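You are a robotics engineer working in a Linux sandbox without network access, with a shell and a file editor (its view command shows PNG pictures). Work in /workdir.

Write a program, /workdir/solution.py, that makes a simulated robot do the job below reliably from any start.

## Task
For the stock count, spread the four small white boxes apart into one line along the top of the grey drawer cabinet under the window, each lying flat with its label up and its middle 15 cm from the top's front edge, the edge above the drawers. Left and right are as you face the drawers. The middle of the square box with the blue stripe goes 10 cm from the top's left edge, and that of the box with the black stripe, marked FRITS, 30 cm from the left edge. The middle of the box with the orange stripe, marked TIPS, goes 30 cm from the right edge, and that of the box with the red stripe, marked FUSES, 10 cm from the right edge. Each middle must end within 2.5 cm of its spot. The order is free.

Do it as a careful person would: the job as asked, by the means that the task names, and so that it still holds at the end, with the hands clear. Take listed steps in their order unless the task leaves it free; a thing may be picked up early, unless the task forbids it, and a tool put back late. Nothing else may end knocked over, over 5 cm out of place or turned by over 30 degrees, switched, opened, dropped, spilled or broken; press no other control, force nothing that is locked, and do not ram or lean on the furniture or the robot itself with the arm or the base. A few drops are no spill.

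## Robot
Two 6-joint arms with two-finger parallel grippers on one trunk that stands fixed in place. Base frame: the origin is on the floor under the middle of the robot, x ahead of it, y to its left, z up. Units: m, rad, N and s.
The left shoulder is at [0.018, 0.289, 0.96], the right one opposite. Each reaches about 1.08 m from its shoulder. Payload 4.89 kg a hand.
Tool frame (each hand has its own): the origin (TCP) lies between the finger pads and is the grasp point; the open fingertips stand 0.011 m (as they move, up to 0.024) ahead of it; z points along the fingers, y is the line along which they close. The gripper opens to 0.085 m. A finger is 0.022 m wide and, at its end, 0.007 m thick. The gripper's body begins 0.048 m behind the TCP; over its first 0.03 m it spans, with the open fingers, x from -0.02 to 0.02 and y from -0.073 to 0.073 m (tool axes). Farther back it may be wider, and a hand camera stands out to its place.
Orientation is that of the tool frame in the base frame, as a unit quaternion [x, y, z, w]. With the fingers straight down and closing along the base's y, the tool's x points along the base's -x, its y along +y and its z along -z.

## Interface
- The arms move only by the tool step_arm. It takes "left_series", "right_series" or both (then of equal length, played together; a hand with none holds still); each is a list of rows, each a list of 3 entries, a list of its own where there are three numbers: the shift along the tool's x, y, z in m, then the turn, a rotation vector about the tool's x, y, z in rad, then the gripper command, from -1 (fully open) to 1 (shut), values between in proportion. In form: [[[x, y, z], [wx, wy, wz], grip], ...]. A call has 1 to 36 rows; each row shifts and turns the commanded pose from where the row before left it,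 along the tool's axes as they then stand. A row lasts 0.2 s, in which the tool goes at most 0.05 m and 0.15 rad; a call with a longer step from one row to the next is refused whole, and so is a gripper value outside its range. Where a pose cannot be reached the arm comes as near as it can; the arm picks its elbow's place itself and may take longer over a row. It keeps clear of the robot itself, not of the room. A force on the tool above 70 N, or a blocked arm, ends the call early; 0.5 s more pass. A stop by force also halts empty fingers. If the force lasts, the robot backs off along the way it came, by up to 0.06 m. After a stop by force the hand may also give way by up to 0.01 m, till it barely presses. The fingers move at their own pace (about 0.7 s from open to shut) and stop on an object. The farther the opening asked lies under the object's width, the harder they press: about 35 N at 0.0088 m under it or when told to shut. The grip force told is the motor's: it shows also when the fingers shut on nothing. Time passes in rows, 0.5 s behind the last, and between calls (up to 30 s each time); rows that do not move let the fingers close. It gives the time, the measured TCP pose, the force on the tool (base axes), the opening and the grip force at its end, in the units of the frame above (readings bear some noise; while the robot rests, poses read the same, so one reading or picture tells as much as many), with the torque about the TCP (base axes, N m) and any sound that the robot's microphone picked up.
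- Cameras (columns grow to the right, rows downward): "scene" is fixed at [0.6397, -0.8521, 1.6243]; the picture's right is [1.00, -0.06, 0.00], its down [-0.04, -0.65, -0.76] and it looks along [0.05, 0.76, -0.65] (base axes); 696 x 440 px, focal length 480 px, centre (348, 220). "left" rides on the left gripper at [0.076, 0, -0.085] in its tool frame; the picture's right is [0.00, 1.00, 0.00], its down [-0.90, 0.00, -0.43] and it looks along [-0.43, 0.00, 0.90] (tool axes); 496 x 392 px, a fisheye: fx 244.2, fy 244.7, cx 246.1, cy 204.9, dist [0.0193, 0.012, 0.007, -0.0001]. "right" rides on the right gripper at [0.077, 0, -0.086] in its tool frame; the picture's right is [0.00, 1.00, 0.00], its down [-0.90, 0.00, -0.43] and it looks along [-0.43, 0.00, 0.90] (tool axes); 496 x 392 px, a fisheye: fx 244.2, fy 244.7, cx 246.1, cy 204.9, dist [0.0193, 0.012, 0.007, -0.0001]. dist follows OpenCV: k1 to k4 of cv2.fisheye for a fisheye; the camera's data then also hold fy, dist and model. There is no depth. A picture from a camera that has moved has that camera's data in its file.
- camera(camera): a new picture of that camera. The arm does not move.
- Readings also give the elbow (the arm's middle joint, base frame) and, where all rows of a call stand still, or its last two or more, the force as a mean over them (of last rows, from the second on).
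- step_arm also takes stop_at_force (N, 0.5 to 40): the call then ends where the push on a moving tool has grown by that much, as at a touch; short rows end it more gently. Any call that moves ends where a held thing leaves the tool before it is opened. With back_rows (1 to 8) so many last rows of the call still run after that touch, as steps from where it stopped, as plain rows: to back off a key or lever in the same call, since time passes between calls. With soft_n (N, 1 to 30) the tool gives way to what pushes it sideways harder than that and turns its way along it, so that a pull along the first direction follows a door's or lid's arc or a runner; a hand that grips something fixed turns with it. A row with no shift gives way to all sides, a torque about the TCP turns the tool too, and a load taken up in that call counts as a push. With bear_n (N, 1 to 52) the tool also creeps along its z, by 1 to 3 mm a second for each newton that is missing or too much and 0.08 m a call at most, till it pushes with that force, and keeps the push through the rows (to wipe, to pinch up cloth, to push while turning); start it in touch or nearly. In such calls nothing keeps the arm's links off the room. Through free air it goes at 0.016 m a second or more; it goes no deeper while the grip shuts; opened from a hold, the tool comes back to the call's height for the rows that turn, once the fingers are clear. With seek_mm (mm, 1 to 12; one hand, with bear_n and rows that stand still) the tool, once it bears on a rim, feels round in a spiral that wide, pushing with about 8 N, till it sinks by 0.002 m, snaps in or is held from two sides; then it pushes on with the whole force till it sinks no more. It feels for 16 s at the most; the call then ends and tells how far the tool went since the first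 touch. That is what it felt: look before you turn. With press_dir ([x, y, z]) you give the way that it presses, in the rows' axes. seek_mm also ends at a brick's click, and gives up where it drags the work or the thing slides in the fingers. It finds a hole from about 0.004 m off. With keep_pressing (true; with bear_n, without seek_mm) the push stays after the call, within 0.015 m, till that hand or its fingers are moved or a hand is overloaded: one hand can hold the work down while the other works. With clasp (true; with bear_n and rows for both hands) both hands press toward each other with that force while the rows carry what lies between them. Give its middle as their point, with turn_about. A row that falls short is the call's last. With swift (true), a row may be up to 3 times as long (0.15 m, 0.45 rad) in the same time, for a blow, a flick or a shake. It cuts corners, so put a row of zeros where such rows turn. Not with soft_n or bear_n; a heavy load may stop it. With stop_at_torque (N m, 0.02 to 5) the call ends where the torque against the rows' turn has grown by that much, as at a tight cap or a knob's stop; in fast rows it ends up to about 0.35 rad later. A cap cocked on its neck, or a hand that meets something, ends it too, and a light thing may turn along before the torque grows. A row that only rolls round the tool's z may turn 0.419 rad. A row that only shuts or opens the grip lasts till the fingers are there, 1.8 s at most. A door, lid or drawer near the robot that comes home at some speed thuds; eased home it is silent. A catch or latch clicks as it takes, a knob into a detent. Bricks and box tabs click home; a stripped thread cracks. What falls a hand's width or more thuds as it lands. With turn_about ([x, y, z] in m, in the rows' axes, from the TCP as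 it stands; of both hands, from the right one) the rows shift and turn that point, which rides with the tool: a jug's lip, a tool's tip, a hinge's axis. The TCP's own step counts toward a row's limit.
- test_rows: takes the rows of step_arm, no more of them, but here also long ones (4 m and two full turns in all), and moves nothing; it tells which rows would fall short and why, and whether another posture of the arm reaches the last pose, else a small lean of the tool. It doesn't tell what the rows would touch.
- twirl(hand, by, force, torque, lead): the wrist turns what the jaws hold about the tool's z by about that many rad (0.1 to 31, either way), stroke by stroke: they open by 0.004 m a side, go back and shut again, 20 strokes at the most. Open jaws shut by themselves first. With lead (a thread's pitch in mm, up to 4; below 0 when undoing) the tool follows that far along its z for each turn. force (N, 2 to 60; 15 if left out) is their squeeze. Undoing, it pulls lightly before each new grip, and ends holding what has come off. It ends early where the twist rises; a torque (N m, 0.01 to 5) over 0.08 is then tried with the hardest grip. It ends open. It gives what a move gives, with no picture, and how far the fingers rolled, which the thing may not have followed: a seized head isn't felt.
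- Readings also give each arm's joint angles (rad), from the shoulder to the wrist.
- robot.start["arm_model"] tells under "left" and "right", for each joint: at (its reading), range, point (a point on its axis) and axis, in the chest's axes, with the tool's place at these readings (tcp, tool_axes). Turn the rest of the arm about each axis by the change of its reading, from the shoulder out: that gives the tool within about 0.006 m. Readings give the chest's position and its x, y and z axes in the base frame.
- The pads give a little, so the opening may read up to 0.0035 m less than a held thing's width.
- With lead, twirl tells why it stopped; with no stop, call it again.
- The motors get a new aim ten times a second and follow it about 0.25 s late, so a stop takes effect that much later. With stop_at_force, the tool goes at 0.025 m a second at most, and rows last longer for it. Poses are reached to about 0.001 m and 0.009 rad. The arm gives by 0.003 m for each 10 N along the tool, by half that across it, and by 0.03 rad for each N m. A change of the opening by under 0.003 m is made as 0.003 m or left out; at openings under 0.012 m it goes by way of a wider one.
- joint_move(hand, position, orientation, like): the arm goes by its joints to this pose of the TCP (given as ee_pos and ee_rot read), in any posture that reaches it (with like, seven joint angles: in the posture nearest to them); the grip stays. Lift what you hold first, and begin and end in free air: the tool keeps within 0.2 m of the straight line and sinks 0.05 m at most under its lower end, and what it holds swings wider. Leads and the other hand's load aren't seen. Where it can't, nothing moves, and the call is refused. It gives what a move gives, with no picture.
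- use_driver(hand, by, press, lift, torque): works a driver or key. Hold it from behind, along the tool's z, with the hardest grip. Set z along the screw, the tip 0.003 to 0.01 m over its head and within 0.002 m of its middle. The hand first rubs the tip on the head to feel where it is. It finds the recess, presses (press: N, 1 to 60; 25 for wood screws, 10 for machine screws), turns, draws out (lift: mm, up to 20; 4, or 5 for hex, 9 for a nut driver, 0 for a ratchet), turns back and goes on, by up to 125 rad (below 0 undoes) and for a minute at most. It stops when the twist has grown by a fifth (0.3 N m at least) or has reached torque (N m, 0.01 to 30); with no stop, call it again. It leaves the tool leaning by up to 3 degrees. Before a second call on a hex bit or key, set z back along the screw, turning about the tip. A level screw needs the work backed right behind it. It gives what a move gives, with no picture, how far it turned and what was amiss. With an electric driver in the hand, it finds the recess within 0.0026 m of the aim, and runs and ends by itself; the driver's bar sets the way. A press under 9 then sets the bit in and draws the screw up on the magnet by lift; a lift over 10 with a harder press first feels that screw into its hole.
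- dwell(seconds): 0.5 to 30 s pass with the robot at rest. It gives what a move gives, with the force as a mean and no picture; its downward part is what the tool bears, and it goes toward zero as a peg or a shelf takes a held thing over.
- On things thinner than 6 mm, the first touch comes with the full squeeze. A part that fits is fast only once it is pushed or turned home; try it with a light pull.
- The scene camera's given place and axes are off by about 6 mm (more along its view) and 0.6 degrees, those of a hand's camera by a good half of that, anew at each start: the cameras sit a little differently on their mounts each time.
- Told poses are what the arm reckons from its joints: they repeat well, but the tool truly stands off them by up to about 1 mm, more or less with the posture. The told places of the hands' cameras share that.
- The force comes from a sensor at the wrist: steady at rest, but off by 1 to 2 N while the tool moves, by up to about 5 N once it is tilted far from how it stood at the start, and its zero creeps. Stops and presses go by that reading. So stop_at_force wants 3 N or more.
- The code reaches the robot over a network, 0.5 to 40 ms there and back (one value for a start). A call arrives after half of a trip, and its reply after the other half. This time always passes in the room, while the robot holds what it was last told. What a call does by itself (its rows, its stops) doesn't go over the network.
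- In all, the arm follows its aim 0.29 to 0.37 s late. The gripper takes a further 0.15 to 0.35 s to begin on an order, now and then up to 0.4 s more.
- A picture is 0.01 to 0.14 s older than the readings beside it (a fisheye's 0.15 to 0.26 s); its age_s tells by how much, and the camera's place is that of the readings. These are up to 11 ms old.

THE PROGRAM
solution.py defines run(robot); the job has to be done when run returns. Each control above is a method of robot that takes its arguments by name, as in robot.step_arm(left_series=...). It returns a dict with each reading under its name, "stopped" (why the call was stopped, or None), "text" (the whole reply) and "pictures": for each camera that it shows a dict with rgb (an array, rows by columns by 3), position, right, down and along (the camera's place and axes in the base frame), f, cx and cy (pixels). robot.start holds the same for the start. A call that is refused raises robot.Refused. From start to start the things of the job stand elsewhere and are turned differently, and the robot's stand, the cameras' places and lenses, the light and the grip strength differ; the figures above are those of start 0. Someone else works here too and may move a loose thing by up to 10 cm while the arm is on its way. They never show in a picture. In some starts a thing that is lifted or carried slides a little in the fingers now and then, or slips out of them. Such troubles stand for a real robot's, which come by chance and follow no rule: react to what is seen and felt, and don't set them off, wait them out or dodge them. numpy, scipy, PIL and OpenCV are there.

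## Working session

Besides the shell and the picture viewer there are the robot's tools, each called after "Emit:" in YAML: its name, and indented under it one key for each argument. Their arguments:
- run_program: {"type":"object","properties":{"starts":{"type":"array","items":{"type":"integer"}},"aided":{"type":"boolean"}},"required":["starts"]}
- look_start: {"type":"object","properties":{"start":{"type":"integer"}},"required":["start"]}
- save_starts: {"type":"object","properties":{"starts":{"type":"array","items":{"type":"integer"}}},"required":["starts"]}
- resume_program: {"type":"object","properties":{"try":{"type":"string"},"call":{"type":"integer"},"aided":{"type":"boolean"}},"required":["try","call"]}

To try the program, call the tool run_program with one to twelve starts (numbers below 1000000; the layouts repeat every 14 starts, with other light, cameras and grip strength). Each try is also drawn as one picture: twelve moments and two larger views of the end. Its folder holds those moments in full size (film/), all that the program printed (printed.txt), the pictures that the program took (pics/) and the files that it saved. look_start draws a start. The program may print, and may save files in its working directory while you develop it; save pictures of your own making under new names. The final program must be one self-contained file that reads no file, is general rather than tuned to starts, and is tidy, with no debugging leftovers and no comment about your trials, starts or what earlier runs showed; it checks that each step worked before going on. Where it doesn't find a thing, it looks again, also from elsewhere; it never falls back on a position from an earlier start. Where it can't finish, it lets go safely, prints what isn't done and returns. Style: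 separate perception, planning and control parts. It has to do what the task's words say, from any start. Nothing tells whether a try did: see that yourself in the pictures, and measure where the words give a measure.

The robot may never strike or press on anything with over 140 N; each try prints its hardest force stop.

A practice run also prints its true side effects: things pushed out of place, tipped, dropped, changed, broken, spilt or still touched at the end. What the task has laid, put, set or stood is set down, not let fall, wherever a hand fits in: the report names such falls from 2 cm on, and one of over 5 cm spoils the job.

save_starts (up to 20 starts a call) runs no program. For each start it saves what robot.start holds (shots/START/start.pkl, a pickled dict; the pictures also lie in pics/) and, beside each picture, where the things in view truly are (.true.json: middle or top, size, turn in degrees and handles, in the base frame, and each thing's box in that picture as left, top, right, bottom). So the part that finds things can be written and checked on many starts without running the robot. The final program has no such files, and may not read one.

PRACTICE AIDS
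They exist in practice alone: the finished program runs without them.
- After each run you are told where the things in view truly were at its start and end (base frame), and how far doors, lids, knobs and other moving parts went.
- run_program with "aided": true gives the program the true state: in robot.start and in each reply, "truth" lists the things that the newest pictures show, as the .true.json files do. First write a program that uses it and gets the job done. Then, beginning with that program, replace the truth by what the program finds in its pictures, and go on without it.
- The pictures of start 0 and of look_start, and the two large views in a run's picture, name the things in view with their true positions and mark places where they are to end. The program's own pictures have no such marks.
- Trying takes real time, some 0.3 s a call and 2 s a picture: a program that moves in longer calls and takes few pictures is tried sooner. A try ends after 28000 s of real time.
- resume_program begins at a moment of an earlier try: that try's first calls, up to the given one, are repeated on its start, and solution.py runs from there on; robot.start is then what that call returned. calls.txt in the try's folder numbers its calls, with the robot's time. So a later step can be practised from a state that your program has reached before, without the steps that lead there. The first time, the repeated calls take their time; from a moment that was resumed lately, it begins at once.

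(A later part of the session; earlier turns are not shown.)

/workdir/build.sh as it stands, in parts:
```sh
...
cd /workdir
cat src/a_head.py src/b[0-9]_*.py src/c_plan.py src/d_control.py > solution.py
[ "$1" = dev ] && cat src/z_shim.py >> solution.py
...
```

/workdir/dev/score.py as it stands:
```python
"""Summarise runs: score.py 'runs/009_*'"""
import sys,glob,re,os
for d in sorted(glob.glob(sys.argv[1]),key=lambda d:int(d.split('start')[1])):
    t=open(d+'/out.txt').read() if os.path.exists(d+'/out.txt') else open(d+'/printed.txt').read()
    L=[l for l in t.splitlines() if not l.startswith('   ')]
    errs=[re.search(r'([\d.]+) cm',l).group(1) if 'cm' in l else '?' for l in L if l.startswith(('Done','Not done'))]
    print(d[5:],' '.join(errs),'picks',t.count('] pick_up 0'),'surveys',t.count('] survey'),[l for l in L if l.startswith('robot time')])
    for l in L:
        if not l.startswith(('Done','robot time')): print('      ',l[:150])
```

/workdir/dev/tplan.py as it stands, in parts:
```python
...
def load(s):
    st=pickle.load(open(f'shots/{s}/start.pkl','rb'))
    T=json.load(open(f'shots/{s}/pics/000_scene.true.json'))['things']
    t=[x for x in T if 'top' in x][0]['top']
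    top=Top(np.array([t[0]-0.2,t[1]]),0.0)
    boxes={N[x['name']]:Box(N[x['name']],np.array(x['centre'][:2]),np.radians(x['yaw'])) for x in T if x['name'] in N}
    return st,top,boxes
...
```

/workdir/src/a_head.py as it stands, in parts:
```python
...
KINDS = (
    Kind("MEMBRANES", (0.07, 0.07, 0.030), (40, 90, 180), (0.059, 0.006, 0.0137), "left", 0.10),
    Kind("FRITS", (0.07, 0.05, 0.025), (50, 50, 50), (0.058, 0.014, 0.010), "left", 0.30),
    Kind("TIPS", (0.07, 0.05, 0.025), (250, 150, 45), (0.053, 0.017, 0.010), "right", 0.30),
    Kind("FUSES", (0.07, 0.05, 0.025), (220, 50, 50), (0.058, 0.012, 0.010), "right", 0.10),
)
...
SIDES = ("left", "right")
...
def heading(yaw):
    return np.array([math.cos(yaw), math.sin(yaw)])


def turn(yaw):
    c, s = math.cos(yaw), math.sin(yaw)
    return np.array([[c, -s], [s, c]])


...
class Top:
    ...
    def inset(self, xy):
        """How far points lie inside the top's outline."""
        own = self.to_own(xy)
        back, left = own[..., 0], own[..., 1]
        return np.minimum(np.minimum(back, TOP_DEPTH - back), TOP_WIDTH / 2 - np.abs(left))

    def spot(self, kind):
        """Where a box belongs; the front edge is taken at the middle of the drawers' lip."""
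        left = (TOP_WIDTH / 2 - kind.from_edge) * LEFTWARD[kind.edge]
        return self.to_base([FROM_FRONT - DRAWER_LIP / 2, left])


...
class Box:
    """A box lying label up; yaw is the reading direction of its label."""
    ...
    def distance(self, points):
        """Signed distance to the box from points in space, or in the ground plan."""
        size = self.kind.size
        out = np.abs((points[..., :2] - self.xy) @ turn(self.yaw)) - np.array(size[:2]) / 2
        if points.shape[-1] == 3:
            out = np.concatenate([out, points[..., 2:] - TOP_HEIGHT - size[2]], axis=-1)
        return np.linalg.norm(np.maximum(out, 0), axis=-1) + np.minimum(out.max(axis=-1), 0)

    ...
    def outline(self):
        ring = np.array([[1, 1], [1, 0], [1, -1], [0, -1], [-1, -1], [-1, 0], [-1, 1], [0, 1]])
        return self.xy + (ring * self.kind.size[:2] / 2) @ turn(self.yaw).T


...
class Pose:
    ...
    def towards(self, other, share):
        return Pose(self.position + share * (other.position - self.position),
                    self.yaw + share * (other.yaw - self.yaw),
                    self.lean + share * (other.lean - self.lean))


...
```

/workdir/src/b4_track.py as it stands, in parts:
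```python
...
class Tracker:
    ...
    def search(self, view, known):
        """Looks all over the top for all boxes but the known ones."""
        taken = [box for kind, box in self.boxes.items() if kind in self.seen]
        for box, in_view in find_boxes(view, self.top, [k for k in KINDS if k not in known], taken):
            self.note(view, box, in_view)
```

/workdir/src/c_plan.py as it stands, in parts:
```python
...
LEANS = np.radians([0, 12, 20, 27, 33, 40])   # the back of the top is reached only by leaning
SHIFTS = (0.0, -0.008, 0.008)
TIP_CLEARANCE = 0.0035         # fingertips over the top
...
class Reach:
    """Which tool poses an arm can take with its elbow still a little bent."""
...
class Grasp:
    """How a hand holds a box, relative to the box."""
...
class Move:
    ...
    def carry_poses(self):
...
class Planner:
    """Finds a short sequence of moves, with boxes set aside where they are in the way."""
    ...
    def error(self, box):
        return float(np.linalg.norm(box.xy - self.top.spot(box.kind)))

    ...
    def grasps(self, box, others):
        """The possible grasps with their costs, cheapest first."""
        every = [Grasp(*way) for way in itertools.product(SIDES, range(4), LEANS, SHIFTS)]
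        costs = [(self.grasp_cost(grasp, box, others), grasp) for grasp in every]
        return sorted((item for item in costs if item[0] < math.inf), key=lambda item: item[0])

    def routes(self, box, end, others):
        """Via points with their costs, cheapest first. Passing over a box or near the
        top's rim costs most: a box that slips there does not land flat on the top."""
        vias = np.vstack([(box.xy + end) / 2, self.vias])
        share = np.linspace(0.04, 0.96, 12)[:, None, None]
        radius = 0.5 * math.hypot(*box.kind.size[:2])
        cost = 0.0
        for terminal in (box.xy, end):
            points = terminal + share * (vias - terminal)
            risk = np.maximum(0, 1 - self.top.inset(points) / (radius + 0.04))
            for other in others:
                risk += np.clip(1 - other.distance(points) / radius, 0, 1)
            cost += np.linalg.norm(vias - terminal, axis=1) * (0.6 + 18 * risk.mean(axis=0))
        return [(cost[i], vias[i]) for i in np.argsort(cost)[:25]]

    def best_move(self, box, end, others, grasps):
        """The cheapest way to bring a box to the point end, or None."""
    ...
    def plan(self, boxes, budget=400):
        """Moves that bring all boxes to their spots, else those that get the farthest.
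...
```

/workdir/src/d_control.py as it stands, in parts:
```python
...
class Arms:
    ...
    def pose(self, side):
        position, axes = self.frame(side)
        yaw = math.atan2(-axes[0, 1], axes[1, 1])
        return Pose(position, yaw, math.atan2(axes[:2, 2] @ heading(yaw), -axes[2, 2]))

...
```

Emit:
run_program:
  starts: [103,104,105,106,107,108,109,110,111,112,113,114]

```text
start 103: the program ran to its end; ended at 157 s after 85 calls; force stops 0; side effects: none; picture: runs/009_start103/film.png
truly, at the start (base frame, m): membrane box middle [0.929, -0.086, 0.945], turned -23.0 degrees; archive cabinet top top [0.866, -0.05, 0.93], turned -90.0 degrees; fuses box middle [0.906, 0.0, 0.942], turned 180.0 degrees; frits box middle [0.791, -0.09, 0.942], turned 180.0 degrees; tips box middle [0.81, -0.01, 0.942], turned 166.0 degrees; archive jul drawer middle [0.772, -0.247, 0.829], slid to 0.0 (shut 0.0, open 0.3)
truly, at the end (base frame, m): membrane box middle [0.809, 0.251, 0.945], turned 0.0 degrees; archive cabinet top top [0.866, -0.05, 0.93], turned -90.0 degrees; fuses box middle [0.808, -0.349, 0.942], turned 180.0 degrees; frits box middle [0.808, 0.051, 0.942], turned 180.0 degrees; tips box middle [0.81, -0.149, 0.942], turned -180.0 degrees
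truly, parts that move: archive jul drawer slides from 0 (shut) to 300 (open) mm: 0 at the start, 0 to 0 on the way, 0 at the end; archive jan drawer slides from 0 (shut) to 300 (open) mm: 0 at the start, 0 to 0 on the way, 0 at the end; archive aug drawer slides from 0 (shut) to 300 (open) mm: 0 at the start, 0 to 0 on the way, 0 at the end; archive feb drawer slides from 0 (shut) to 300 (open) mm: 0 at the start, 0 to 0 on the way, 0 at the end; archive mar drawer slides from 0 (shut) to 300 (open) mm: 0 at the start, 0 to 0 on the way, 0 at the end; archive sep drawer slides from 0 (shut) to 300 (open) mm: 0 at the start, 0 to 0 on the way, 0 at the end

start 104: the program ran to its end; ended at 153 s after 90 calls; force stops 0; side effects: none; picture: runs/009_start104/film.png
truly, at the start (base frame, m): membrane box middle [0.859, -0.145, 0.945], turned 173.0 degrees; archive cabinet top top [0.816, -0.1, 0.93], turned -90.0 degrees; fuses box middle [0.876, -0.051, 0.942], turned -16.0 degrees; frits box middle [0.756, -0.156, 0.942], turned -180.0 degrees; tips box middle [0.762, -0.059, 0.942], turned 37.0 degrees
truly, at the end (base frame, m): membrane box middle [0.761, 0.2, 0.945], turned -180.0 degrees; archive cabinet top top [0.816, -0.1, 0.93], turned -90.0 degrees; fuses box middle [0.76, -0.401, 0.942], turned 0.0 degrees; frits box middle [0.761, -0.001, 0.942], turned 180.0 degrees; tips box middle [0.76, -0.201, 0.942], turned 0.0 degrees
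truly, parts that move: archive jul drawer slides from 0 (shut) to 300 (open) mm: 0 at the start, 0 to 0 on the way, 0 at the end; archive jan drawer slides from 0 (shut) to 300 (open) mm: 0 at the start, 0 to 0 on the way, 0 at the end; archive aug drawer slides from 0 (shut) to 300 (open) mm: 0 at the start, 0 to 0 on the way, 0 at the end; archive feb drawer slides from 0 (shut) to 300 (open) mm: 0 at the start, 0 to 0 on the way, 0 at the end; archive sep drawer slides from 0 (shut) to 300 (open) mm: 0 at the start, 0 to 0 on the way, 0 at the end; archive mar drawer slides from 0 (shut) to 300 (open) mm: 0 at the start, 0 to 0 on the way, 0 at the end

start 105: the program ran to its end; ended at 250 s after 137 calls; force stops 0; side effects: none; picture: runs/009_start105/film.png
truly, at the start (base frame, m): membrane box middle [0.885, -0.045, 0.945], turned -157.0 degrees; archive cabinet top top [0.816, 0.0, 0.93], turned -90.0 degrees; fuses box middle [0.871, 0.063, 0.942], turned 180.0 degrees; frits box middle [0.756, -0.046, 0.942], turned 117.0 degrees; tips box middle [0.771, 0.052, 0.942], turned -139.0 degrees; archive jul drawer middle [0.722, -0.197, 0.829], slid to 0.0 (shut 0.0, open 0.3)
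truly, at the end (base frame, m): membrane box middle [0.759, 0.299, 0.945], turned -90.0 degrees; archive cabinet top top [0.816, 0.0, 0.93], turned -90.0 degrees; fuses box middle [0.756, -0.3, 0.942], turned -180.0 degrees; frits box middle [0.758, 0.099, 0.942], turned 180.0 degrees; tips box middle [0.758, -0.1, 0.942], turned 180.0 degrees
truly, parts that move: archive jul drawer slides from 0 (shut) to 300 (open) mm: 0 at the start, 0 to 0 on the way, 0 at the end; archive jan drawer slides from 0 (shut) to 300 (open) mm: 0 at the start, 0 to 0 on the way, 0 at the end; archive feb drawer slides from 0 (shut) to 300 (open) mm: 0 at the start, 0 to 0 on the way, 0 at the end; archive aug drawer slides from 0 (shut) to 300 (open) mm: 0 at the start, 0 to 0 on the way, 0 at the end; archive mar drawer slides from 0 (shut) to 300 (open) mm: 0 at the start, 0 to 0 on the way, 0 at the end; archive sep drawer slides from 0 (shut) to 300 (open) mm: 0 at the start, 0 to 0 on the way, 0 at the end

start 106: the program ran to its end; ended at 171 s after 93 calls; force stops 0; side effects: none; picture: runs/009_start106/film.png
truly, at the start (base frame, m): membrane box middle [0.862, -0.064, 0.945], turned 7.0 degrees; archive cabinet top top [0.816, 0.0, 0.93], turned -90.0 degrees; fuses box middle [0.891, 0.037, 0.942], turned 119.0 degrees; frits box middle [0.756, -0.04, 0.942], turned -180.0 degrees; tips box middle [0.756, 0.04, 0.942], turned -180.0 degrees; archive jan drawer middle [0.722, 0.197, 0.829], slid to 0.0 (shut 0.0, open 0.3)
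truly, at the end (base frame, m): membrane box middle [0.76, 0.3, 0.945], turned 0.0 degrees; archive cabinet top top [0.816, 0.0, 0.93], turned -90.0 degrees; fuses box middle [0.76, -0.299, 0.942], turned 90.0 degrees; frits box middle [0.759, 0.101, 0.942], turned 180.0 degrees; tips box middle [0.759, -0.1, 0.942], turned -180.0 degrees
truly, parts that move: archive jan drawer slides from 0 (shut) to 300 (open) mm: 0 at the start, 0 to 0 on the way, 0 at the end; archive jul drawer slides from 0 (shut) to 300 (open) mm: 0 at the start, 0 to 0 on the way, 0 at the end; archive aug drawer slides from 0 (shut) to 300 (open) mm: 0 at the start, 0 to 0 on the way, 0 at the end; archive feb drawer slides from 0 (shut) to 300 (open) mm: 0 at the start, 0 to 0 on the way, 0 at the end; archive sep drawer slides from 0 (shut) to 300 (open) mm: 0 at the start, 0 to 0 on the way, 0 at the end; archive mar drawer slides from 0 (shut) to 300 (open) mm: 0 at the start, 0 to 0 on the way, 0 at the end

start 107: the program ran to its end; ended at 165 s after 93 calls; force stops 0; side effects: none; picture: runs/009_start107/film.png
truly, at the start (base frame, m): membrane box middle [0.871, -0.05, 0.945], turned 180.0 degrees; archive cabinet top top [0.816, 0.0, 0.93], turned -90.0 degrees; fuses box middle [0.871, 0.05, 0.942], turned 180.0 degrees; frits box middle [0.765, -0.048, 0.942], turned -82.0 degrees; tips box middle [0.756, 0.04, 0.942], turned 180.0 degrees; archive jan drawer middle [0.723, 0.197, 0.829], slid to 0.0 (shut 0.0, open 0.3); archive jul drawer middle [0.722, -0.197, 0.829], slid to 0.0 (shut 0.0, open 0.3)
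truly, at the end (base frame, m): membrane box middle [0.759, 0.302, 0.945], turned -179.0 degrees; archive cabinet top top [0.816, 0.0, 0.93], turned -90.0 degrees; fuses box middle [0.761, -0.298, 0.942], turned -180.0 degrees; frits box middle [0.76, 0.102, 0.942], turned 0.0 degrees; tips box middle [0.762, -0.097, 0.942], turned -180.0 degrees
truly, parts that move: archive jan drawer slides from 0 (shut) to 300 (open) mm: 0 at the start, 0 to 0 on the way, 0 at the end; archive jul drawer slides from 0 (shut) to 300 (open) mm: 0 at the start, 0 to 0 on the way, 0 at the end; archive aug drawer slides from 0 (shut) to 300 (open) mm: 0 at the start, 0 to 0 on the way, 0 at the end; archive feb drawer slides from 0 (shut) to 300 (open) mm: 0 at the start, 0 to 0 on the way, 0 at the end; archive sep drawer slides from 0 (shut) to 300 (open) mm: 0 at the start, 0 to 0 on the way, 0 at the end; archive mar drawer slides from 0 (shut) to 300 (open) mm: 0 at the start, 0 to 0 on the way, 0 at the end

start 108: the program ran to its end; ended at 162 s after 91 calls; force stops 0; side effects: none; picture: runs/009_start108/film.png
truly, at the start (base frame, m): membrane box middle [0.877, -0.113, 0.945], turned -129.0 degrees; archive cabinet top top [0.816, -0.05, 0.93], turned -90.0 degrees; fuses box middle [0.844, 0.01, 0.942], turned 150.0 degrees; frits box middle [0.738, -0.09, 0.942], turned 180.0 degrees; tips box middle [0.738, -0.01, 0.942], turned 180.0 degrees; archive jan drawer middle [0.723, 0.147, 0.829], slid to 0.0 (shut 0.0, open 0.3)
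truly, at the end (base frame, m): membrane box middle [0.754, 0.249, 0.945], turned -90.0 degrees; archive cabinet top top [0.816, -0.05, 0.93], turned -90.0 degrees; fuses box middle [0.758, -0.352, 0.942], turned -180.0 degrees; frits box middle [0.757, 0.049, 0.942], turned 180.0 degrees; tips box middle [0.757, -0.15, 0.942], turned -180.0 degrees
truly, parts that move: archive jan drawer slides from 0 (shut) to 300 (open) mm: 0 at the start, 0 to 0 on the way, 0 at the end; archive jul drawer slides from 0 (shut) to 300 (open) mm: 0 at the start, 0 to 0 on the way, 0 at the end; archive aug drawer slides from 0 (shut) to 300 (open) mm: 0 at the start, 0 to 0 on the way, 0 at the end; archive feb drawer slides from 0 (shut) to 300 (open) mm: 0 at the start, 0 to 0 on the way, 0 at the end; archive sep drawer slides from 0 (shut) to 300 (open) mm: 0 at the start, 0 to 0 on the way, 0 at the end; archive mar drawer slides from 0 (shut) to 300 (open) mm: 0 at the start, 0 to 0 on the way, 0 at the end

start 109: the program ran to its end; ended at 140 s after 73 calls; force stops 0; side effects: none; picture: runs/009_start109/film.png
truly, at the start (base frame, m): membrane box middle [0.878, -0.043, 0.945], turned -14.0 degrees; archive cabinet top top [0.816, 0.0, 0.93], turned -90.0 degrees; fuses box middle [0.871, 0.068, 0.942], turned 180.0 degrees; frits box middle [0.756, -0.022, 0.942], turned 180.0 degrees; tips box middle [0.756, 0.058, 0.942], turned 180.0 degrees; archive jan drawer middle [0.723, 0.197, 0.829], slid to 0.0 (shut 0.0, open 0.3)
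truly, at the end (base frame, m): membrane box middle [0.761, 0.3, 0.945], turned 0.0 degrees; archive cabinet top top [0.816, 0.0, 0.93], turned -90.0 degrees; fuses box middle [0.759, -0.301, 0.942], turned 180.0 degrees; frits box middle [0.759, 0.101, 0.942], turned 90.0 degrees; tips box middle [0.761, -0.101, 0.942], turned 180.0 degrees
truly, parts that move: archive jan drawer slides from 0 (shut) to 300 (open) mm: 0 at the start, 0 to 0 on the way, 0 at the end; archive jul drawer slides from 0 (shut) to 300 (open) mm: 0 at the start, 0 to 0 on the way, 0 at the end; archive feb drawer slides from 0 (shut) to 300 (open) mm: 0 at the start, 0 to 0 on the way, 0 at the end; archive aug drawer slides from 0 (shut) to 300 (open) mm: 0 at the start, 0 to 0 on the way, 0 at the end; archive mar drawer slides from 0 (shut) to 300 (open) mm: 0 at the start, 0 to 0 on the way, 0 at the end; archive sep drawer slides from 0 (shut) to 300 (open) mm: 0 at the start, 0 to 0 on the way, 0 at the end

start 110: the program ran to its end; ended at 205 s after 115 calls; force stops 0; side effects: none; picture: runs/009_start110/film.png
truly, at the start (base frame, m): membrane box middle [0.87, -0.056, 0.945], turned -89.0 degrees; archive cabinet top top [0.816, 0.0, 0.93], turned -90.0 degrees; fuses box middle [0.872, 0.043, 0.942], turned -24.0 degrees; frits box middle [0.739, -0.04, 0.942], turned -180.0 degrees; tips box middle [0.739, 0.04, 0.942], turned -180.0 degrees
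truly, at the end (base frame, m): membrane box middle [0.757, 0.299, 0.945], turned -90.0 degrees; archive cabinet top top [0.816, 0.0, 0.93], turned -90.0 degrees; fuses box middle [0.76, -0.302, 0.942], turned 0.0 degrees; frits box middle [0.759, 0.099, 0.942], turned -180.0 degrees; tips box middle [0.758, -0.101, 0.942], turned -180.0 degrees
truly, parts that move: archive jul drawer slides from 0 (shut) to 300 (open) mm: 0 at the start, 0 to 0 on the way, 0 at the end; archive jan drawer slides from 0 (shut) to 300 (open) mm: 0 at the start, 0 to 0 on the way, 0 at the end; archive aug drawer slides from 0 (shut) to 300 (open) mm: 0 at the start, 0 to 0 on the way, 0 at the end; archive feb drawer slides from 0 (shut) to 300 (open) mm: 0 at the start, 0 to 0 on the way, 0 at the end; archive sep drawer slides from 0 (shut) to 300 (open) mm: 0 at the start, 0 to 0 on the way, 0 at the end

start 111: the program ran to its end; ended at 134 s after 74 calls; force stops 0; side effects: none; picture: runs/009_start111/film.png
truly, at the start (base frame, m): membrane box middle [0.856, -0.15, 0.945], turned -180.0 degrees; archive cabinet top top [0.816, -0.1, 0.93], turned -90.0 degrees; fuses box middle [0.875, -0.058, 0.942], turned 95.0 degrees; frits box middle [0.758, -0.156, 0.942], turned 158.0 degrees; tips box middle [0.741, -0.06, 0.942], turned -180.0 degrees; archive jan drawer middle [0.722, 0.097, 0.829], slid to 0.0 (shut 0.0, open 0.3); archive jul drawer middle [0.722, -0.297, 0.829], slid to 0.0 (shut 0.0, open 0.3)
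truly, at the end (base frame, m): membrane box middle [0.761, 0.201, 0.945], turned 90.0 degrees; archive cabinet top top [0.816, -0.1, 0.93], turned -90.0 degrees; fuses box middle [0.76, -0.399, 0.942], turned 90.0 degrees; frits box middle [0.757, 0.002, 0.942], turned -180.0 degrees; tips box middle [0.758, -0.199, 0.942], turned -179.0 degrees
truly, parts that move: archive jan drawer slides from 0 (shut) to 300 (open) mm: 0 at the start, 0 to 0 on the way, 0 at the end; archive jul drawer slides from 0 (shut) to 300 (open) mm: 0 at the start, 0 to 0 on the way, 0 at the end; archive aug drawer slides from 0 (shut) to 300 (open) mm: 0 at the start, 0 to 0 on the way, 0 at the end; archive feb drawer slides from 0 (shut) to 300 (open) mm: 0 at the start, 0 to 0 on the way, 0 at the end; archive sep drawer slides from 0 (shut) to 300 (open) mm: 0 at the start, 0 to 0 on the way, 0 at the end; archive mar drawer slides from 0 (shut) to 300 (open) mm: 0 at the start, 0 to 0 on the way, 0 at the end

start 112: the program ran to its end; ended at 182 s after 105 calls; force stops 0; side effects: none; picture: runs/009_start112/film.png
truly, at the start (base frame, m): membrane box middle [0.871, -0.165, 0.945], turned 180.0 degrees; archive cabinet top top [0.816, -0.1, 0.93], turned -90.0 degrees; fuses box middle [0.841, -0.054, 0.942], turned -80.0 degrees; frits box middle [0.756, -0.155, 0.942], turned 180.0 degrees; tips box middle [0.736, -0.072, 0.942], turned -126.0 degrees; archive jul drawer middle [0.722, -0.297, 0.829], slid to 0.0 (shut 0.0, open 0.3)
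truly, at the end (base frame, m): membrane box middle [0.762, 0.199, 0.945], turned 180.0 degrees; archive cabinet top top [0.816, -0.1, 0.93], turned -90.0 degrees; fuses box middle [0.76, -0.4, 0.942], turned 180.0 degrees; frits box middle [0.759, 0.0, 0.942], turned 180.0 degrees; tips box middle [0.76, -0.199, 0.942], turned -180.0 degrees
truly, parts that move: archive jul drawer slides from 0 (shut) to 300 (open) mm: 0 at the start, 0 to 0 on the way, 0 at the end; archive jan drawer slides from 0 (shut) to 300 (open) mm: 0 at the start, 0 to 0 on the way, 0 at the end; archive aug drawer slides from 0 (shut) to 300 (open) mm: 0 at the start, 0 to 0 on the way, 0 at the end; archive feb drawer slides from 0 (shut) to 300 (open) mm: 0 at the start, 0 to 0 on the way, 0 at the end; archive sep drawer slides from 0 (shut) to 300 (open) mm: 0 at the start, 0 to 0 on the way, 0 at the end; archive mar drawer slides from 0 (shut) to 300 (open) mm: 0 at the start, 0 to 0 on the way, 0 at the end

start 113: the program ran to its end; ended at 177 s after 100 calls; force stops 0; side effects: none; picture: runs/009_start113/film.png
truly, at the start (base frame, m): membrane box middle [0.843, -0.062, 0.945], turned 152.0 degrees; archive cabinet top top [0.816, 0.0, 0.93], turned -90.0 degrees; fuses box middle [0.87, 0.051, 0.942], turned 120.0 degrees; frits box middle [0.738, -0.04, 0.942], turned 180.0 degrees; tips box middle [0.738, 0.04, 0.942], turned 180.0 degrees; archive jul drawer middle [0.722, -0.197, 0.829], slid to 0.0 (shut 0.0, open 0.3); archive jan drawer middle [0.723, 0.197, 0.829], slid to 0.0 (shut 0.0, open 0.3)
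truly, at the end (base frame, m): membrane box middle [0.761, 0.3, 0.945], turned 180.0 degrees; archive cabinet top top [0.816, 0.0, 0.93], turned -90.0 degrees; fuses box middle [0.759, -0.301, 0.942], turned 90.0 degrees; frits box middle [0.761, 0.101, 0.942], turned 179.0 degrees; tips box middle [0.761, -0.101, 0.942], turned -180.0 degrees
truly, parts that move: archive jul drawer slides from 0 (shut) to 300 (open) mm: 0 at the start, 0 to 0 on the way, 0 at the end; archive jan drawer slides from 0 (shut) to 300 (open) mm: 0 at the start, 0 to 0 on the way, 0 at the end; archive feb drawer slides from 0 (shut) to 300 (open) mm: 0 at the start, 0 to 0 on the way, 0 at the end; archive aug drawer slides from 0 (shut) to 300 (open) mm: 0 at the start, 0 to 0 on the way, 0 at the end; archive sep drawer slides from 0 (shut) to 300 (open) mm: 0 at the start, 0 to 0 on the way, 0 at the end; archive mar drawer slides from 0 (shut) to 300 (open) mm: 0 at the start, 0 to 0 on the way, 0 at the end

start 114: the program ran to its end; ended at 136 s after 72 calls; force stops 0; side effects: none; picture: runs/009_start114/film.png
truly, at the start (base frame, m): membrane box middle [0.915, -0.116, 0.945], turned 153.0 degrees; archive cabinet top top [0.866, -0.05, 0.93], turned -90.0 degrees; fuses box middle [0.918, 0.004, 0.942], turned -94.0 degrees; frits box middle [0.795, -0.098, 0.942], turned 108.0 degrees; tips box middle [0.826, -0.01, 0.942], turned 180.0 degrees; archive jul drawer middle [0.772, -0.247, 0.829], slid to 0.0 (shut 0.0, open 0.3); archive jan drawer middle [0.773, 0.147, 0.829], slid to 0.0 (shut 0.0, open 0.3)
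truly, at the end (base frame, m): membrane box middle [0.806, 0.252, 0.945], turned -180.0 degrees; archive cabinet top top [0.866, -0.05, 0.93], turned -90.0 degrees; fuses box middle [0.808, -0.348, 0.942], turned -90.0 degrees; frits box middle [0.808, 0.052, 0.942], turned -180.0 degrees; tips box middle [0.809, -0.148, 0.942], turned -180.0 degrees
truly, parts that move: archive jul drawer slides from 0 (shut) to 300 (open) mm: 0 at the start, 0 to 0 on the way, 0 at the end; archive jan drawer slides from 0 (shut) to 300 (open) mm: 0 at the start, 0 to 0 on the way, 0 at the end; archive aug drawer slides from 0 (shut) to 300 (open) mm: 0 at the start, 0 to 0 on the way, 0 at the end; archive feb drawer slides from 0 (shut) to 300 (open) mm: 0 at the start, 0 to 0 on the way, 0 at the end; archive mar drawer slides from 0 (shut) to 300 (open) mm: 0 at the start, 0 to 0 on the way, 0 at the end; archive sep drawer slides from 0 (shut) to 300 (open) mm: 0 at the start, 0 to 0 on the way, 0 at the end
```

```bash
cd /workdir; python dev/score.py 'runs/009_*'; cat runs/009_start105/printed.txt | head -5 | cut -c1-300; grep -v 'stop\] .*changed' runs/009_start105/out.txt | cut -c1-150
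```

```text
009_start103 0.1 0.1 0.1 0.0 picks 5 surveys 3 ['robot time 157.2 cpu 10.9 pictures 28']
       FRITS: it does not show where it was; looking again.
009_start104 0.0 0.1 0.1 0.1 picks 6 surveys 3 ['robot time 153.0 cpu 10.8 pictures 29']
       FUSES: it slipped out of the fingers; looking again.
009_start105 0.1 0.1 0.0 0.1 picks 8 surveys 6 ['robot time 250.3 cpu 17.4 pictures 44']
       FRITS: it slipped out of the fingers; looking again.
       FRITS: it does not show between the fingers; looking again.
       FRITS: it slipped out of the fingers; looking again.
       MEMBRANES: it slipped out of the fingers; looking again.
009_start106 0.1 0.1 0.0 0.1 picks 6 surveys 3 ['robot time 171.2 cpu 11.5 pictures 29']
       FUSES: it slipped out of the fingers; looking again.
009_start107 0.1 0.1 0.2 0.1 picks 6 surveys 3 ['robot time 165.3 cpu 8.8 pictures 29']
       FUSES: it slipped out of the fingers; looking again.
009_start108 0.1 0.1 0.1 0.0 picks 6 surveys 3 ['robot time 161.8 cpu 10.6 pictures 29']
       FRITS: it slipped out of the fingers; looking again.
009_start109 0.1 0.2 0.2 0.1 picks 4 surveys 3 ['robot time 139.9 cpu 8.6 pictures 25']
       TIPS: it does not show where it was; looking again.
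009_start110 0.2 0.0 0.1 0.1 picks 7 surveys 5 ['robot time 204.8 cpu 16.4 pictures 38']
       FRITS: it slipped out of the fingers; looking again.
       TIPS: it does not show where it was; looking again.
       FUSES: it slipped out of the fingers; looking again.
009_start111 0.1 0.1 0.0 0.2 picks 5 surveys 2 ['robot time 133.5 cpu 9.3 pictures 24']
009_start112 0.1 0.1 0.1 0.0 picks 7 surveys 4 ['robot time 181.5 cpu 12.4 pictures 34']
       FUSES: it slipped out of the fingers; looking again.
       FRITS: it slipped out of the fingers; looking again.
009_start113 0.1 0.1 0.2 0.1 picks 6 surveys 4 ['robot time 176.7 cpu 11.5 pictures 33']
       MEMBRANES: it does not show where it was; looking again.
       MEMBRANES: it slipped out of the fingers; looking again.
009_start114 0.1 0.0 0.2 0.0 picks 4 surveys 3 ['robot time 135.8 cpu 8.4 pictures 25']
       FRITS: it does not show where it was; looking again.
   [2] get_bearings (array([6.165e-01, 5.000e-04]), -0.06, 'MEM(0.886 -0.045 -156)? TIP(0.772 0.053 -140)? FUS(0.872 0.063 -179)? FRI(0.757 -0.045 117
   [5] survey MEM(0.886 -0.045 -157) TIP(0.773 0.053 -140) FUS(0.872 0.063 -179) FRI(0.757 -0.046 116)
   [6] aim ('TIPS', 'left', 2, 0, 0.0, np.float64(0.82), array([-0.7,  0.4]), array([0.757, 0.2  ]))
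   [7] pick_up 0.0493
   [7] lower (np.True_, array([ 0.6,  0.3, -0.2]))
   [8] carry_out [-0.8 -0.2]
   [9] aim ('FRITS', 'left', 2, 0, 0.0, np.float64(0.83), array([-1.5,  1. ]), array([0.759, 0.1  ]))
   [10] pick_up 0.0493
   [stop] 50.0 stopped in row 8 (left hand): the held thing left the tool; the commanded pose is now the 
   [10] carry_out raised
FRITS: it slipped out of the fingers; looking again.
   [13] survey MEM(0.886 -0.044 -157) TIP(0.756 0.200 -179) FUS(0.870 0.064 -179) FRI(0.758 0.007 140)
   [14] aim ('FRITS', 'left', 2, 0, 0.0, np.float64(0.78), array([-1. ,  0.4]), array([0.759, 0.1  ]))
   [15] pick_up raised
   [15] carry_out raised
FRITS: it does not show between the fingers; looking again.
   [18] survey MEM(0.886 -0.044 -157) TIP(0.756 0.200 -179) FUS(0.870 0.064 -179) FRI(0.773 -0.073 137)
   [19] aim ('FRITS', 'left', 2, 12, 0.0, np.float64(0.84), array([-1.5,  1. ]), array([0.759, 0.1  ]))
   [20] pick_up 0.0493
   [stop] 97.9 stopped in row 2 (left hand): the held thing left the tool; the commanded pose is now the 
   [20] carry_out raised
FRITS: it slipped out of the fingers; looking again.
   [23] survey MEM(0.886 -0.044 -156) TIP(0.756 0.200 -179) FUS(0.871 0.064 -179) FRI(0.774 -0.073 136)
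   [24] aim ('FRITS', 'left', 2, 12, 0.0, np.float64(0.84), array([-1.9,  0. ]), array([0.759, 0.1  ]))
   [25] pick_up 0.0493
   [25] lower (np.True_, array([-0.4, -0.6,  2.5]))
   [26] carry_out [-0.2 -0.6]
   [27] aim ('FUSES', 'right', 2, 27, 0.0, np.float64(1.07), array([ 2.3, -0.6]), array([ 0.758, -0.3  ]))
   [28] pick_up 0.0499
   [28] lower (np.True_, array([ 0.2,  0.1, 10.6]))
   [29] carry_out [-1.1  0.2]
   [30] aim ('TIPS', 'left', 2, 12, 0.0, np.float64(0.98), array([0.6, 0.4]), array([ 0.758, -0.1  ]))
   [31] pick_up 0.0493
   [31] lower (np.True_, array([-0.1,  0.4,  7.3]))
   [32] carry_out [0.  0.4]
   [33] aim ('MEMBRANES', 'left', 1, 27, 0.0, np.float64(1.19), array([-1.1, -0. ]), array([0.759, 0.3  ]))
   [34] pick_up 0.0689
   [stop] 201.7 stopped in row 6 (left hand): the held thing left the tool; the commanded pose is now the 
   [34] carry_out raised
MEMBRANES: it slipped out of the fingers; looking again.
   [37] survey TIP(0.758 -0.099 179) FUS(0.757 -0.299 179) FRI(0.759 0.100 179) MEM(0.877 -0.001 -148)
   [38] aim ('MEMBRANES', 'left', 1, 20, 0.0, np.float64(1.07), array([-1.2,  0.6]), array([0.759, 0.3  ]))
   [39] pick_up 0.0689
   [39] lower (np.True_, array([ 0.3, -0.9,  0.5]))
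   [40] carry_out [ 0.9 -0.7]
   [43] survey TIP(0.758 -0.099 179) FUS(0.757 -0.299 179) FRI(0.759 0.100 179) MEM(0.760 0.300 -90)
Done: MEMBRANES lies 0.1 cm from its spot.
Done: FRITS lies 0.1 cm from its spot.
Done: TIPS lies 0.0 cm from its spot.
Done: FUSES lies 0.1 cm from its spot.
robot time 250.3 cpu 17.4 pictures 44
```

```bash
cd /workdir && cat > dev/tplan2.py <<'EOF'
from dev.tplan import *
np.set_printoptions(precision=3,suppress=True,linewidth=200)
def overlap(m,others):
    a,b,c=m.carry_poses();out=[];W=[]
    p0=m.grasp.pose(m.source);rel=(m.source.xy-p0.position[:2])@turn(p0.yaw)
    for p,q in ((a,b),(b,c)):
        L=np.linalg.norm(p.position-q.position)
        for t in np.linspace(0,1,25):
            x=p.towards(q,t);bx=Box(m.source.kind,x.position[:2]+turn(x.yaw)@rel,x.yaw-m.grasp.quarter*math.pi/2)
            out.append(min(min(o.distance(bx.outline()).min(),bx.distance(o.outline()).min()) for o in others));W.append(L/25)
    out,W=np.array(out),np.array(W)
    return W.sum(),W[out<0].sum(),W[out<0.008].sum(),out.min()
def stats(pl,boxes,mv):
    R=[];boxes=dict(boxes)
    for m in mv:
        R.append(overlap(m,[b for k,b in boxes.items() if k!=m.source.kind]));boxes[m.source.kind]=m.target
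    return np.array(R).reshape(-1,4),all(pl.error(b)<0.011 for b in boxes.values())
def job(s):
    st,top,boxes=load(s);R={h:Reach(st,h) for h in SIDES};pl=Planner(top,R)
    X,ok=stats(pl,boxes,pl.plan(boxes));rng=np.random.default_rng(s);bad=[];Y=[];T=[]
    for _ in range(25):
        k=KINDS[rng.integers(4)];b=boxes[k];nb=Box(k,b.xy+heading(rng.uniform(0,6.3))*rng.uniform(0.05,0.1),b.yaw+rng.uniform(-.3,.3))
        O=[o for kk,o in boxes.items() if kk!=k]
        if min(min(o.distance(nb.outline()).min(),nb.distance(o.outline()).min()) for o in O)<0.003 or top.inset(nb.xy)<0.04: continue
        B={**boxes,k:nb};t=time.time();y,ok2=stats(pl,B,pl.plan(B));Y.append(y);T.append(time.time()-t)
        if not ok2: bad.append((k.name[:3],nb.xy,round(math.degrees(nb.yaw))))
    return s,X,ok,bad,np.vstack(Y),max(T),len(T)
if __name__=='__main__':
  from multiprocessing import Pool
  A=Pool(2).map(job,range(14))
  for s,X,ok,bad,Y,T,n in A: print(s,ok,X[:,:3].sum(0),X[:,3],'| %d/%d bad, %.1fs'%(len(bad),n,T),bad[:2])
  print(np.vstack([a[1] for a in A])[:,:3].sum(0),np.vstack([a[4] for a in A])[:,:3].sum(0))
EOF
time python -m dev.tplan2; python - <<'EOF'
import glob,re,numpy as np
for d in sorted(glob.glob('/workdir/runs/00[89]_*')):
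    L=open(d+'/out.txt').read().splitlines();last={}
    for i,l in enumerate(L):
        if 'does not show where it was;' in l or 'between the' in l:
            k=l[:3];prev=[x for x in L[:i] if '] survey' in x][-1];nxt=[x for x in L[i:] if '] survey' in x][0]
            print(d[-8:],k,re.search(k+r'\(.*?\)',prev).group(),re.search(k+r'\(.*?\)',nxt).group(),sum(k in x and 'aim' in x for x in L[L.index(prev):i]))
EOF
```

```text
0 True [1.291 0.053 0.103] [-0.006  0.02   0.015  0.028  0.01 ] | 0/13 bad, 0.2s []
1 True [1.272 0.    0.181] [0.    0.004 0.03  0.028 0.01 ] | 0/12 bad, 0.2s []
2 True [1.481 0.011 0.054] [ 0.022  0.019  0.007 -0.001  0.008] | 0/10 bad, 0.4s []
3 True [1.482 0.011 0.062] [ 0.03   0.029  0.005 -0.001  0.01 ] | 1/14 bad, 4.8s [('FUS', array([ 1.017, -0.018]), 84)]
4 True [1.508 0.046 0.112] [ 0.035  0.043  0.001 -0.01   0.02 ] | 0/11 bad, 0.5s []
5 True [1.552 0.    0.072] [0.024 0.021 0.004 0.003 0.003] | 1/10 bad, 4.2s [('MEM', array([ 1.024, -0.056]), -18)]
6 True [1.457 0.011 0.062] [ 0.029  0.022  0.009 -0.001  0.005] | 0/8 bad, 0.4s []
7 True [1.486 0.011 0.057] [ 0.014  0.036  0.012 -0.001  0.01 ] | 0/11 bad, 0.5s []
8 True [1.447 0.    0.065] [0.03  0.031 0.006 0.003 0.005] | 0/10 bad, 0.4s []
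9 True [1.502 0.023 0.07 ] [ 0.025  0.043  0.008 -0.001  0.003] | 0/10 bad, 0.4s []
10 True [1.28  0.    0.113] [0.003 0.007 0.03  0.028 0.01 ] | 0/17 bad, 0.3s []
11 True [1.296 0.141 0.209] [-0.016  0.004 -0.003  0.028] | 0/11 bad, 0.4s []
12 True [1.509 0.023 0.1  ] [ 0.03   0.042  0.004 -0.003  0.005] | 0/10 bad, 0.4s []
13 True [1.477 0.011 0.074] [ 0.021  0.028  0.005 -0.001  0.008] | 0/14 bad, 0.4s []
[20.04   0.342  1.332] [206.359   3.745  15.542]
start103 FRI FRI(0.792 -0.089 179) FRI(0.830 -0.147 -178) 0
start105 FRI FRI(0.758 0.007 140) FRI(0.773 -0.073 137) 1
start109 TIP TIP(0.756 0.057 179) TIP(0.801 0.114 -169) 0
start110 TIP TIP(0.738 0.038 179) TIP(0.773 0.110 -174) 0
start113 MEM MEM(0.843 -0.063 151) MEM(0.884 0.016 157) 0
start114 FRI FRI(0.795 -0.099 108) FRI(0.731 -0.057 110) 0
real	0m27.093s
user	0m48.435s
sys	0m0.225s
```

```bash
cd /workdir && cp src/c_plan.py /tmp/c_plan0.py && cat > dev/tplan3.py <<'EOF'
from dev.tplan2 import *
import dev.tplan as TP
def job(s):
    st,top,boxes=load(s);R={h:Reach(st,h) for h in SIDES};pl=Planner(top,R)
    t=time.time();mv=pl.plan(boxes);t=time.time()-t
    X,ok=stats(pl,boxes,mv);return X,ok,t,[round(math.degrees(m.grasp.lean)) for m in mv]
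from multiprocessing import Pool
A=Pool(2).map(job,range(14));X=np.vstack([a[0] for a in A])
print(X[:,:3].sum(0),len(X),all(a[1] for a in A),np.sort(X[:,3])[:8],'%.1f'%max(a[2] for a in A),np.mean(sum([a[3] for a in A],[])))
EOF
for v in "0.012 0.02 18" "0.015 0.02 40" "0.02 0.02 60" "0.015 0.03 100"; do set -- $v
python - $1 $2 $3 <<'EOF'
import sys
m,z,w=sys.argv[1:]
s=open('/tmp/c_plan0.py').read()
s=s.replace("np.clip(1 - other.distance(points) / radius, 0, 1)",f"np.clip(1 - (other.distance(points) - {z}) / (radius + {m} - {z}), 0, 2) ** 2")
s=s.replace("(0.6 + 18 * risk",f"(0.6 + {w} * risk")
open('src/c_plan.py','w').write(s)
EOF
echo $v; python -m dev.tplan3; done; cp /tmp/c_plan0.py src/c_plan.py; python -m dev.tplan3
```

```text
0.012 0.02 18
[20.958  0.078  0.651] 70 True [-0.01  -0.001 -0.001 -0.001 -0.     0.     0.003  0.004] 0.4 12.914285714285715
0.015 0.02 40
[22.398  0.005  0.178] 70 True [-0.     0.004  0.005  0.005  0.005  0.007  0.008  0.008] 0.4 13.042857142857143
0.02 0.02 60
[23.104  0.     0.116] 70 True [0.004 0.004 0.004 0.005 0.007 0.008 0.009 0.009] 0.6 12.9
0.015 0.03 100
[22.907  0.     0.092] 71 True [0.002 0.004 0.005 0.007 0.008 0.008 0.009 0.009] 0.9 14.295774647887324
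[20.04   0.342  1.332] 69 True [-0.016 -0.01  -0.006 -0.003 -0.003 -0.001 -0.001 -0.001] 0.5 13.217391304347826
```

```bash
cd /workdir && python - <<'EOF'
s=open('/tmp/c_plan0.py').read()
s=s.replace('''            risk = np.maximum(0, 1 - self.top.inset(points) / (radius + 0.04))
            for other in others:
                risk += np.clip(1 - other.distance(points) / radius, 0, 1)
            cost += np.linalg.norm(vias - terminal, axis=1) * (0.6 + 18 * risk.mean(axis=0))
''','''            gaps = [self.top.inset(points) - 0.02] + [other.distance(points) for other in others]
            risk = sum(np.clip(1 - (gap - 0.02) / radius, 0, 2) ** 2 for gap in gaps)
            cost += np.linalg.norm(vias - terminal, axis=1) * (0.6 + 60 * risk.mean(axis=0))
''')
s=s.replace("SHIFTS = (0.0, -0.008, 0.008)","SHIFTS = (0.0, -0.008, 0.008, -0.015, -0.022)")
s=s.replace('''        every = [Grasp(*way) for way in itertools.product(SIDES, range(4), LEANS, SHIFTS)]
''','''        every = [Grasp(side, quarter, lean, shift)
                 for side, quarter, lean, shift in itertools.product(SIDES, range(4), LEANS, SHIFTS)
                 if abs(shift) < box.kind.size[quarter % 2] / 2 - 0.009]
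''')
open('src/c_plan.py','w').write(s)
EOF
python -m dev.tplan3; cat > dev/tplan4.py <<'EOF'
from dev.tplan2 import *
st,top,boxes=load(3);R={h:Reach(st,h) for h in SIDES};pl=Planner(top,R)
print('top',top.front)
for k in KINDS[:2]:
  for y in (-0.25,-0.12,-0.05,0.0,0.1):
    o=''
    for x in np.arange(0.97,1.055,0.01):
        n=0
        for yaw in range(0,180,15):
            b=Box(k,np.array([x,y]),math.radians(yaw));n+=pl.best_move(b,top.spot(k),[],pl.grasps(b,[])) is not None or pl.best_move(b,pl.lay_bys[2],[],pl.grasps(b,[])) is not None
        o+=' %2d'%n
    print(k.name[:3],y,o)
EOF
python -m dev.tplan4; python -m dev.tplan2 | cut -d'|' -f2
```

```text
[23.193  0.     0.11 ] 70 True [0.001 0.004 0.005 0.007 0.008 0.008 0.009 0.009] 0.5 13.285714285714286
top [ 0.666 -0.05 ]
MEM -0.25  12 12 12 12 12 12 12 12 12
MEM -0.12  12 12 12 12 12 12 10  8  6
MEM -0.05  12 12 12 12  8  8  8  4  0
MEM 0.0  12 12 12 12 10  8  0  0  0
MEM 0.1  12 12 12 12 12 10  8  8  6
FRI -0.25  12 12 12 12 12 12 12 12 12
FRI -0.12  12 12 12 12 12 11 10  9  7
FRI -0.05  12 12 12 12  8  8  6  2  0
FRI 0.0  12 12 12 12 11  6  2  0  0
FRI 0.1  12 12 12 12 12 10  9  8  5
 0/13 bad, 1.1s []
 0/12 bad, 1.0s []
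 0/10 bad, 0.6s []
 1/14 bad, 6.4s [('FUS', array([ 1.017, -0.018]), 84)]
 0/11 bad, 0.6s []
 1/10 bad, 6.5s [('MEM', array([ 1.024, -0.056]), -18)]
 0/8 bad, 0.9s []
 0/11 bad, 0.8s []
 0/10 bad, 0.4s []
 0/10 bad, 0.6s []
 0/17 bad, 0.7s []
 0/11 bad, 1.1s []
 0/10 bad, 0.8s []
 0/14 bad, 0.7s []
[23.193  0.     0.11 ] [247.101   0.041   0.926]
```

```bash
cd /workdir && for d in runs/00[45]_*; do awk -v d=$d '/^move /{n++; k=$2} /^moved|^descent/{print d, "move#" n, k, $0}' $d/out.txt; done | cut -c1-120; python - <<'EOF'
import pickle
st=pickle.load(open('/workdir/shots/3/start.pkl','rb'))
m=st['arm_model']['left'];print(m['range'])
EOF
```

```text
runs/005_start10 move#4 FRITS moved True [-0.082  0.011]
runs/005_start11 move#5 FRITS moved True [ 0.07  -0.016]
runs/005_start2 move#2 TIPS moved True [0.012 0.062]
runs/005_start5 move#1 FRITS moved True [-0.079  0.01 ]
runs/005_start6 move#1 FRITS moved True [-0.056  0.012]
runs/005_start9 move#5 FRITS moved True [-0.052  0.007]
[[-2.96706, 2.96706], [-1.65806, 1.95477], [0.0, 0.0], [0.03491, 2.86234], [-1.15192, 4.76475], [-2.96706, 2.96706], [-3.05433, 3.05433]]awk: fatal: cannot open file `runs/004_start0/out.txt' for reading: No such file or directory
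awk: fatal: cannot open file `runs/004_start3/out.txt' for reading: No such file or directory
```

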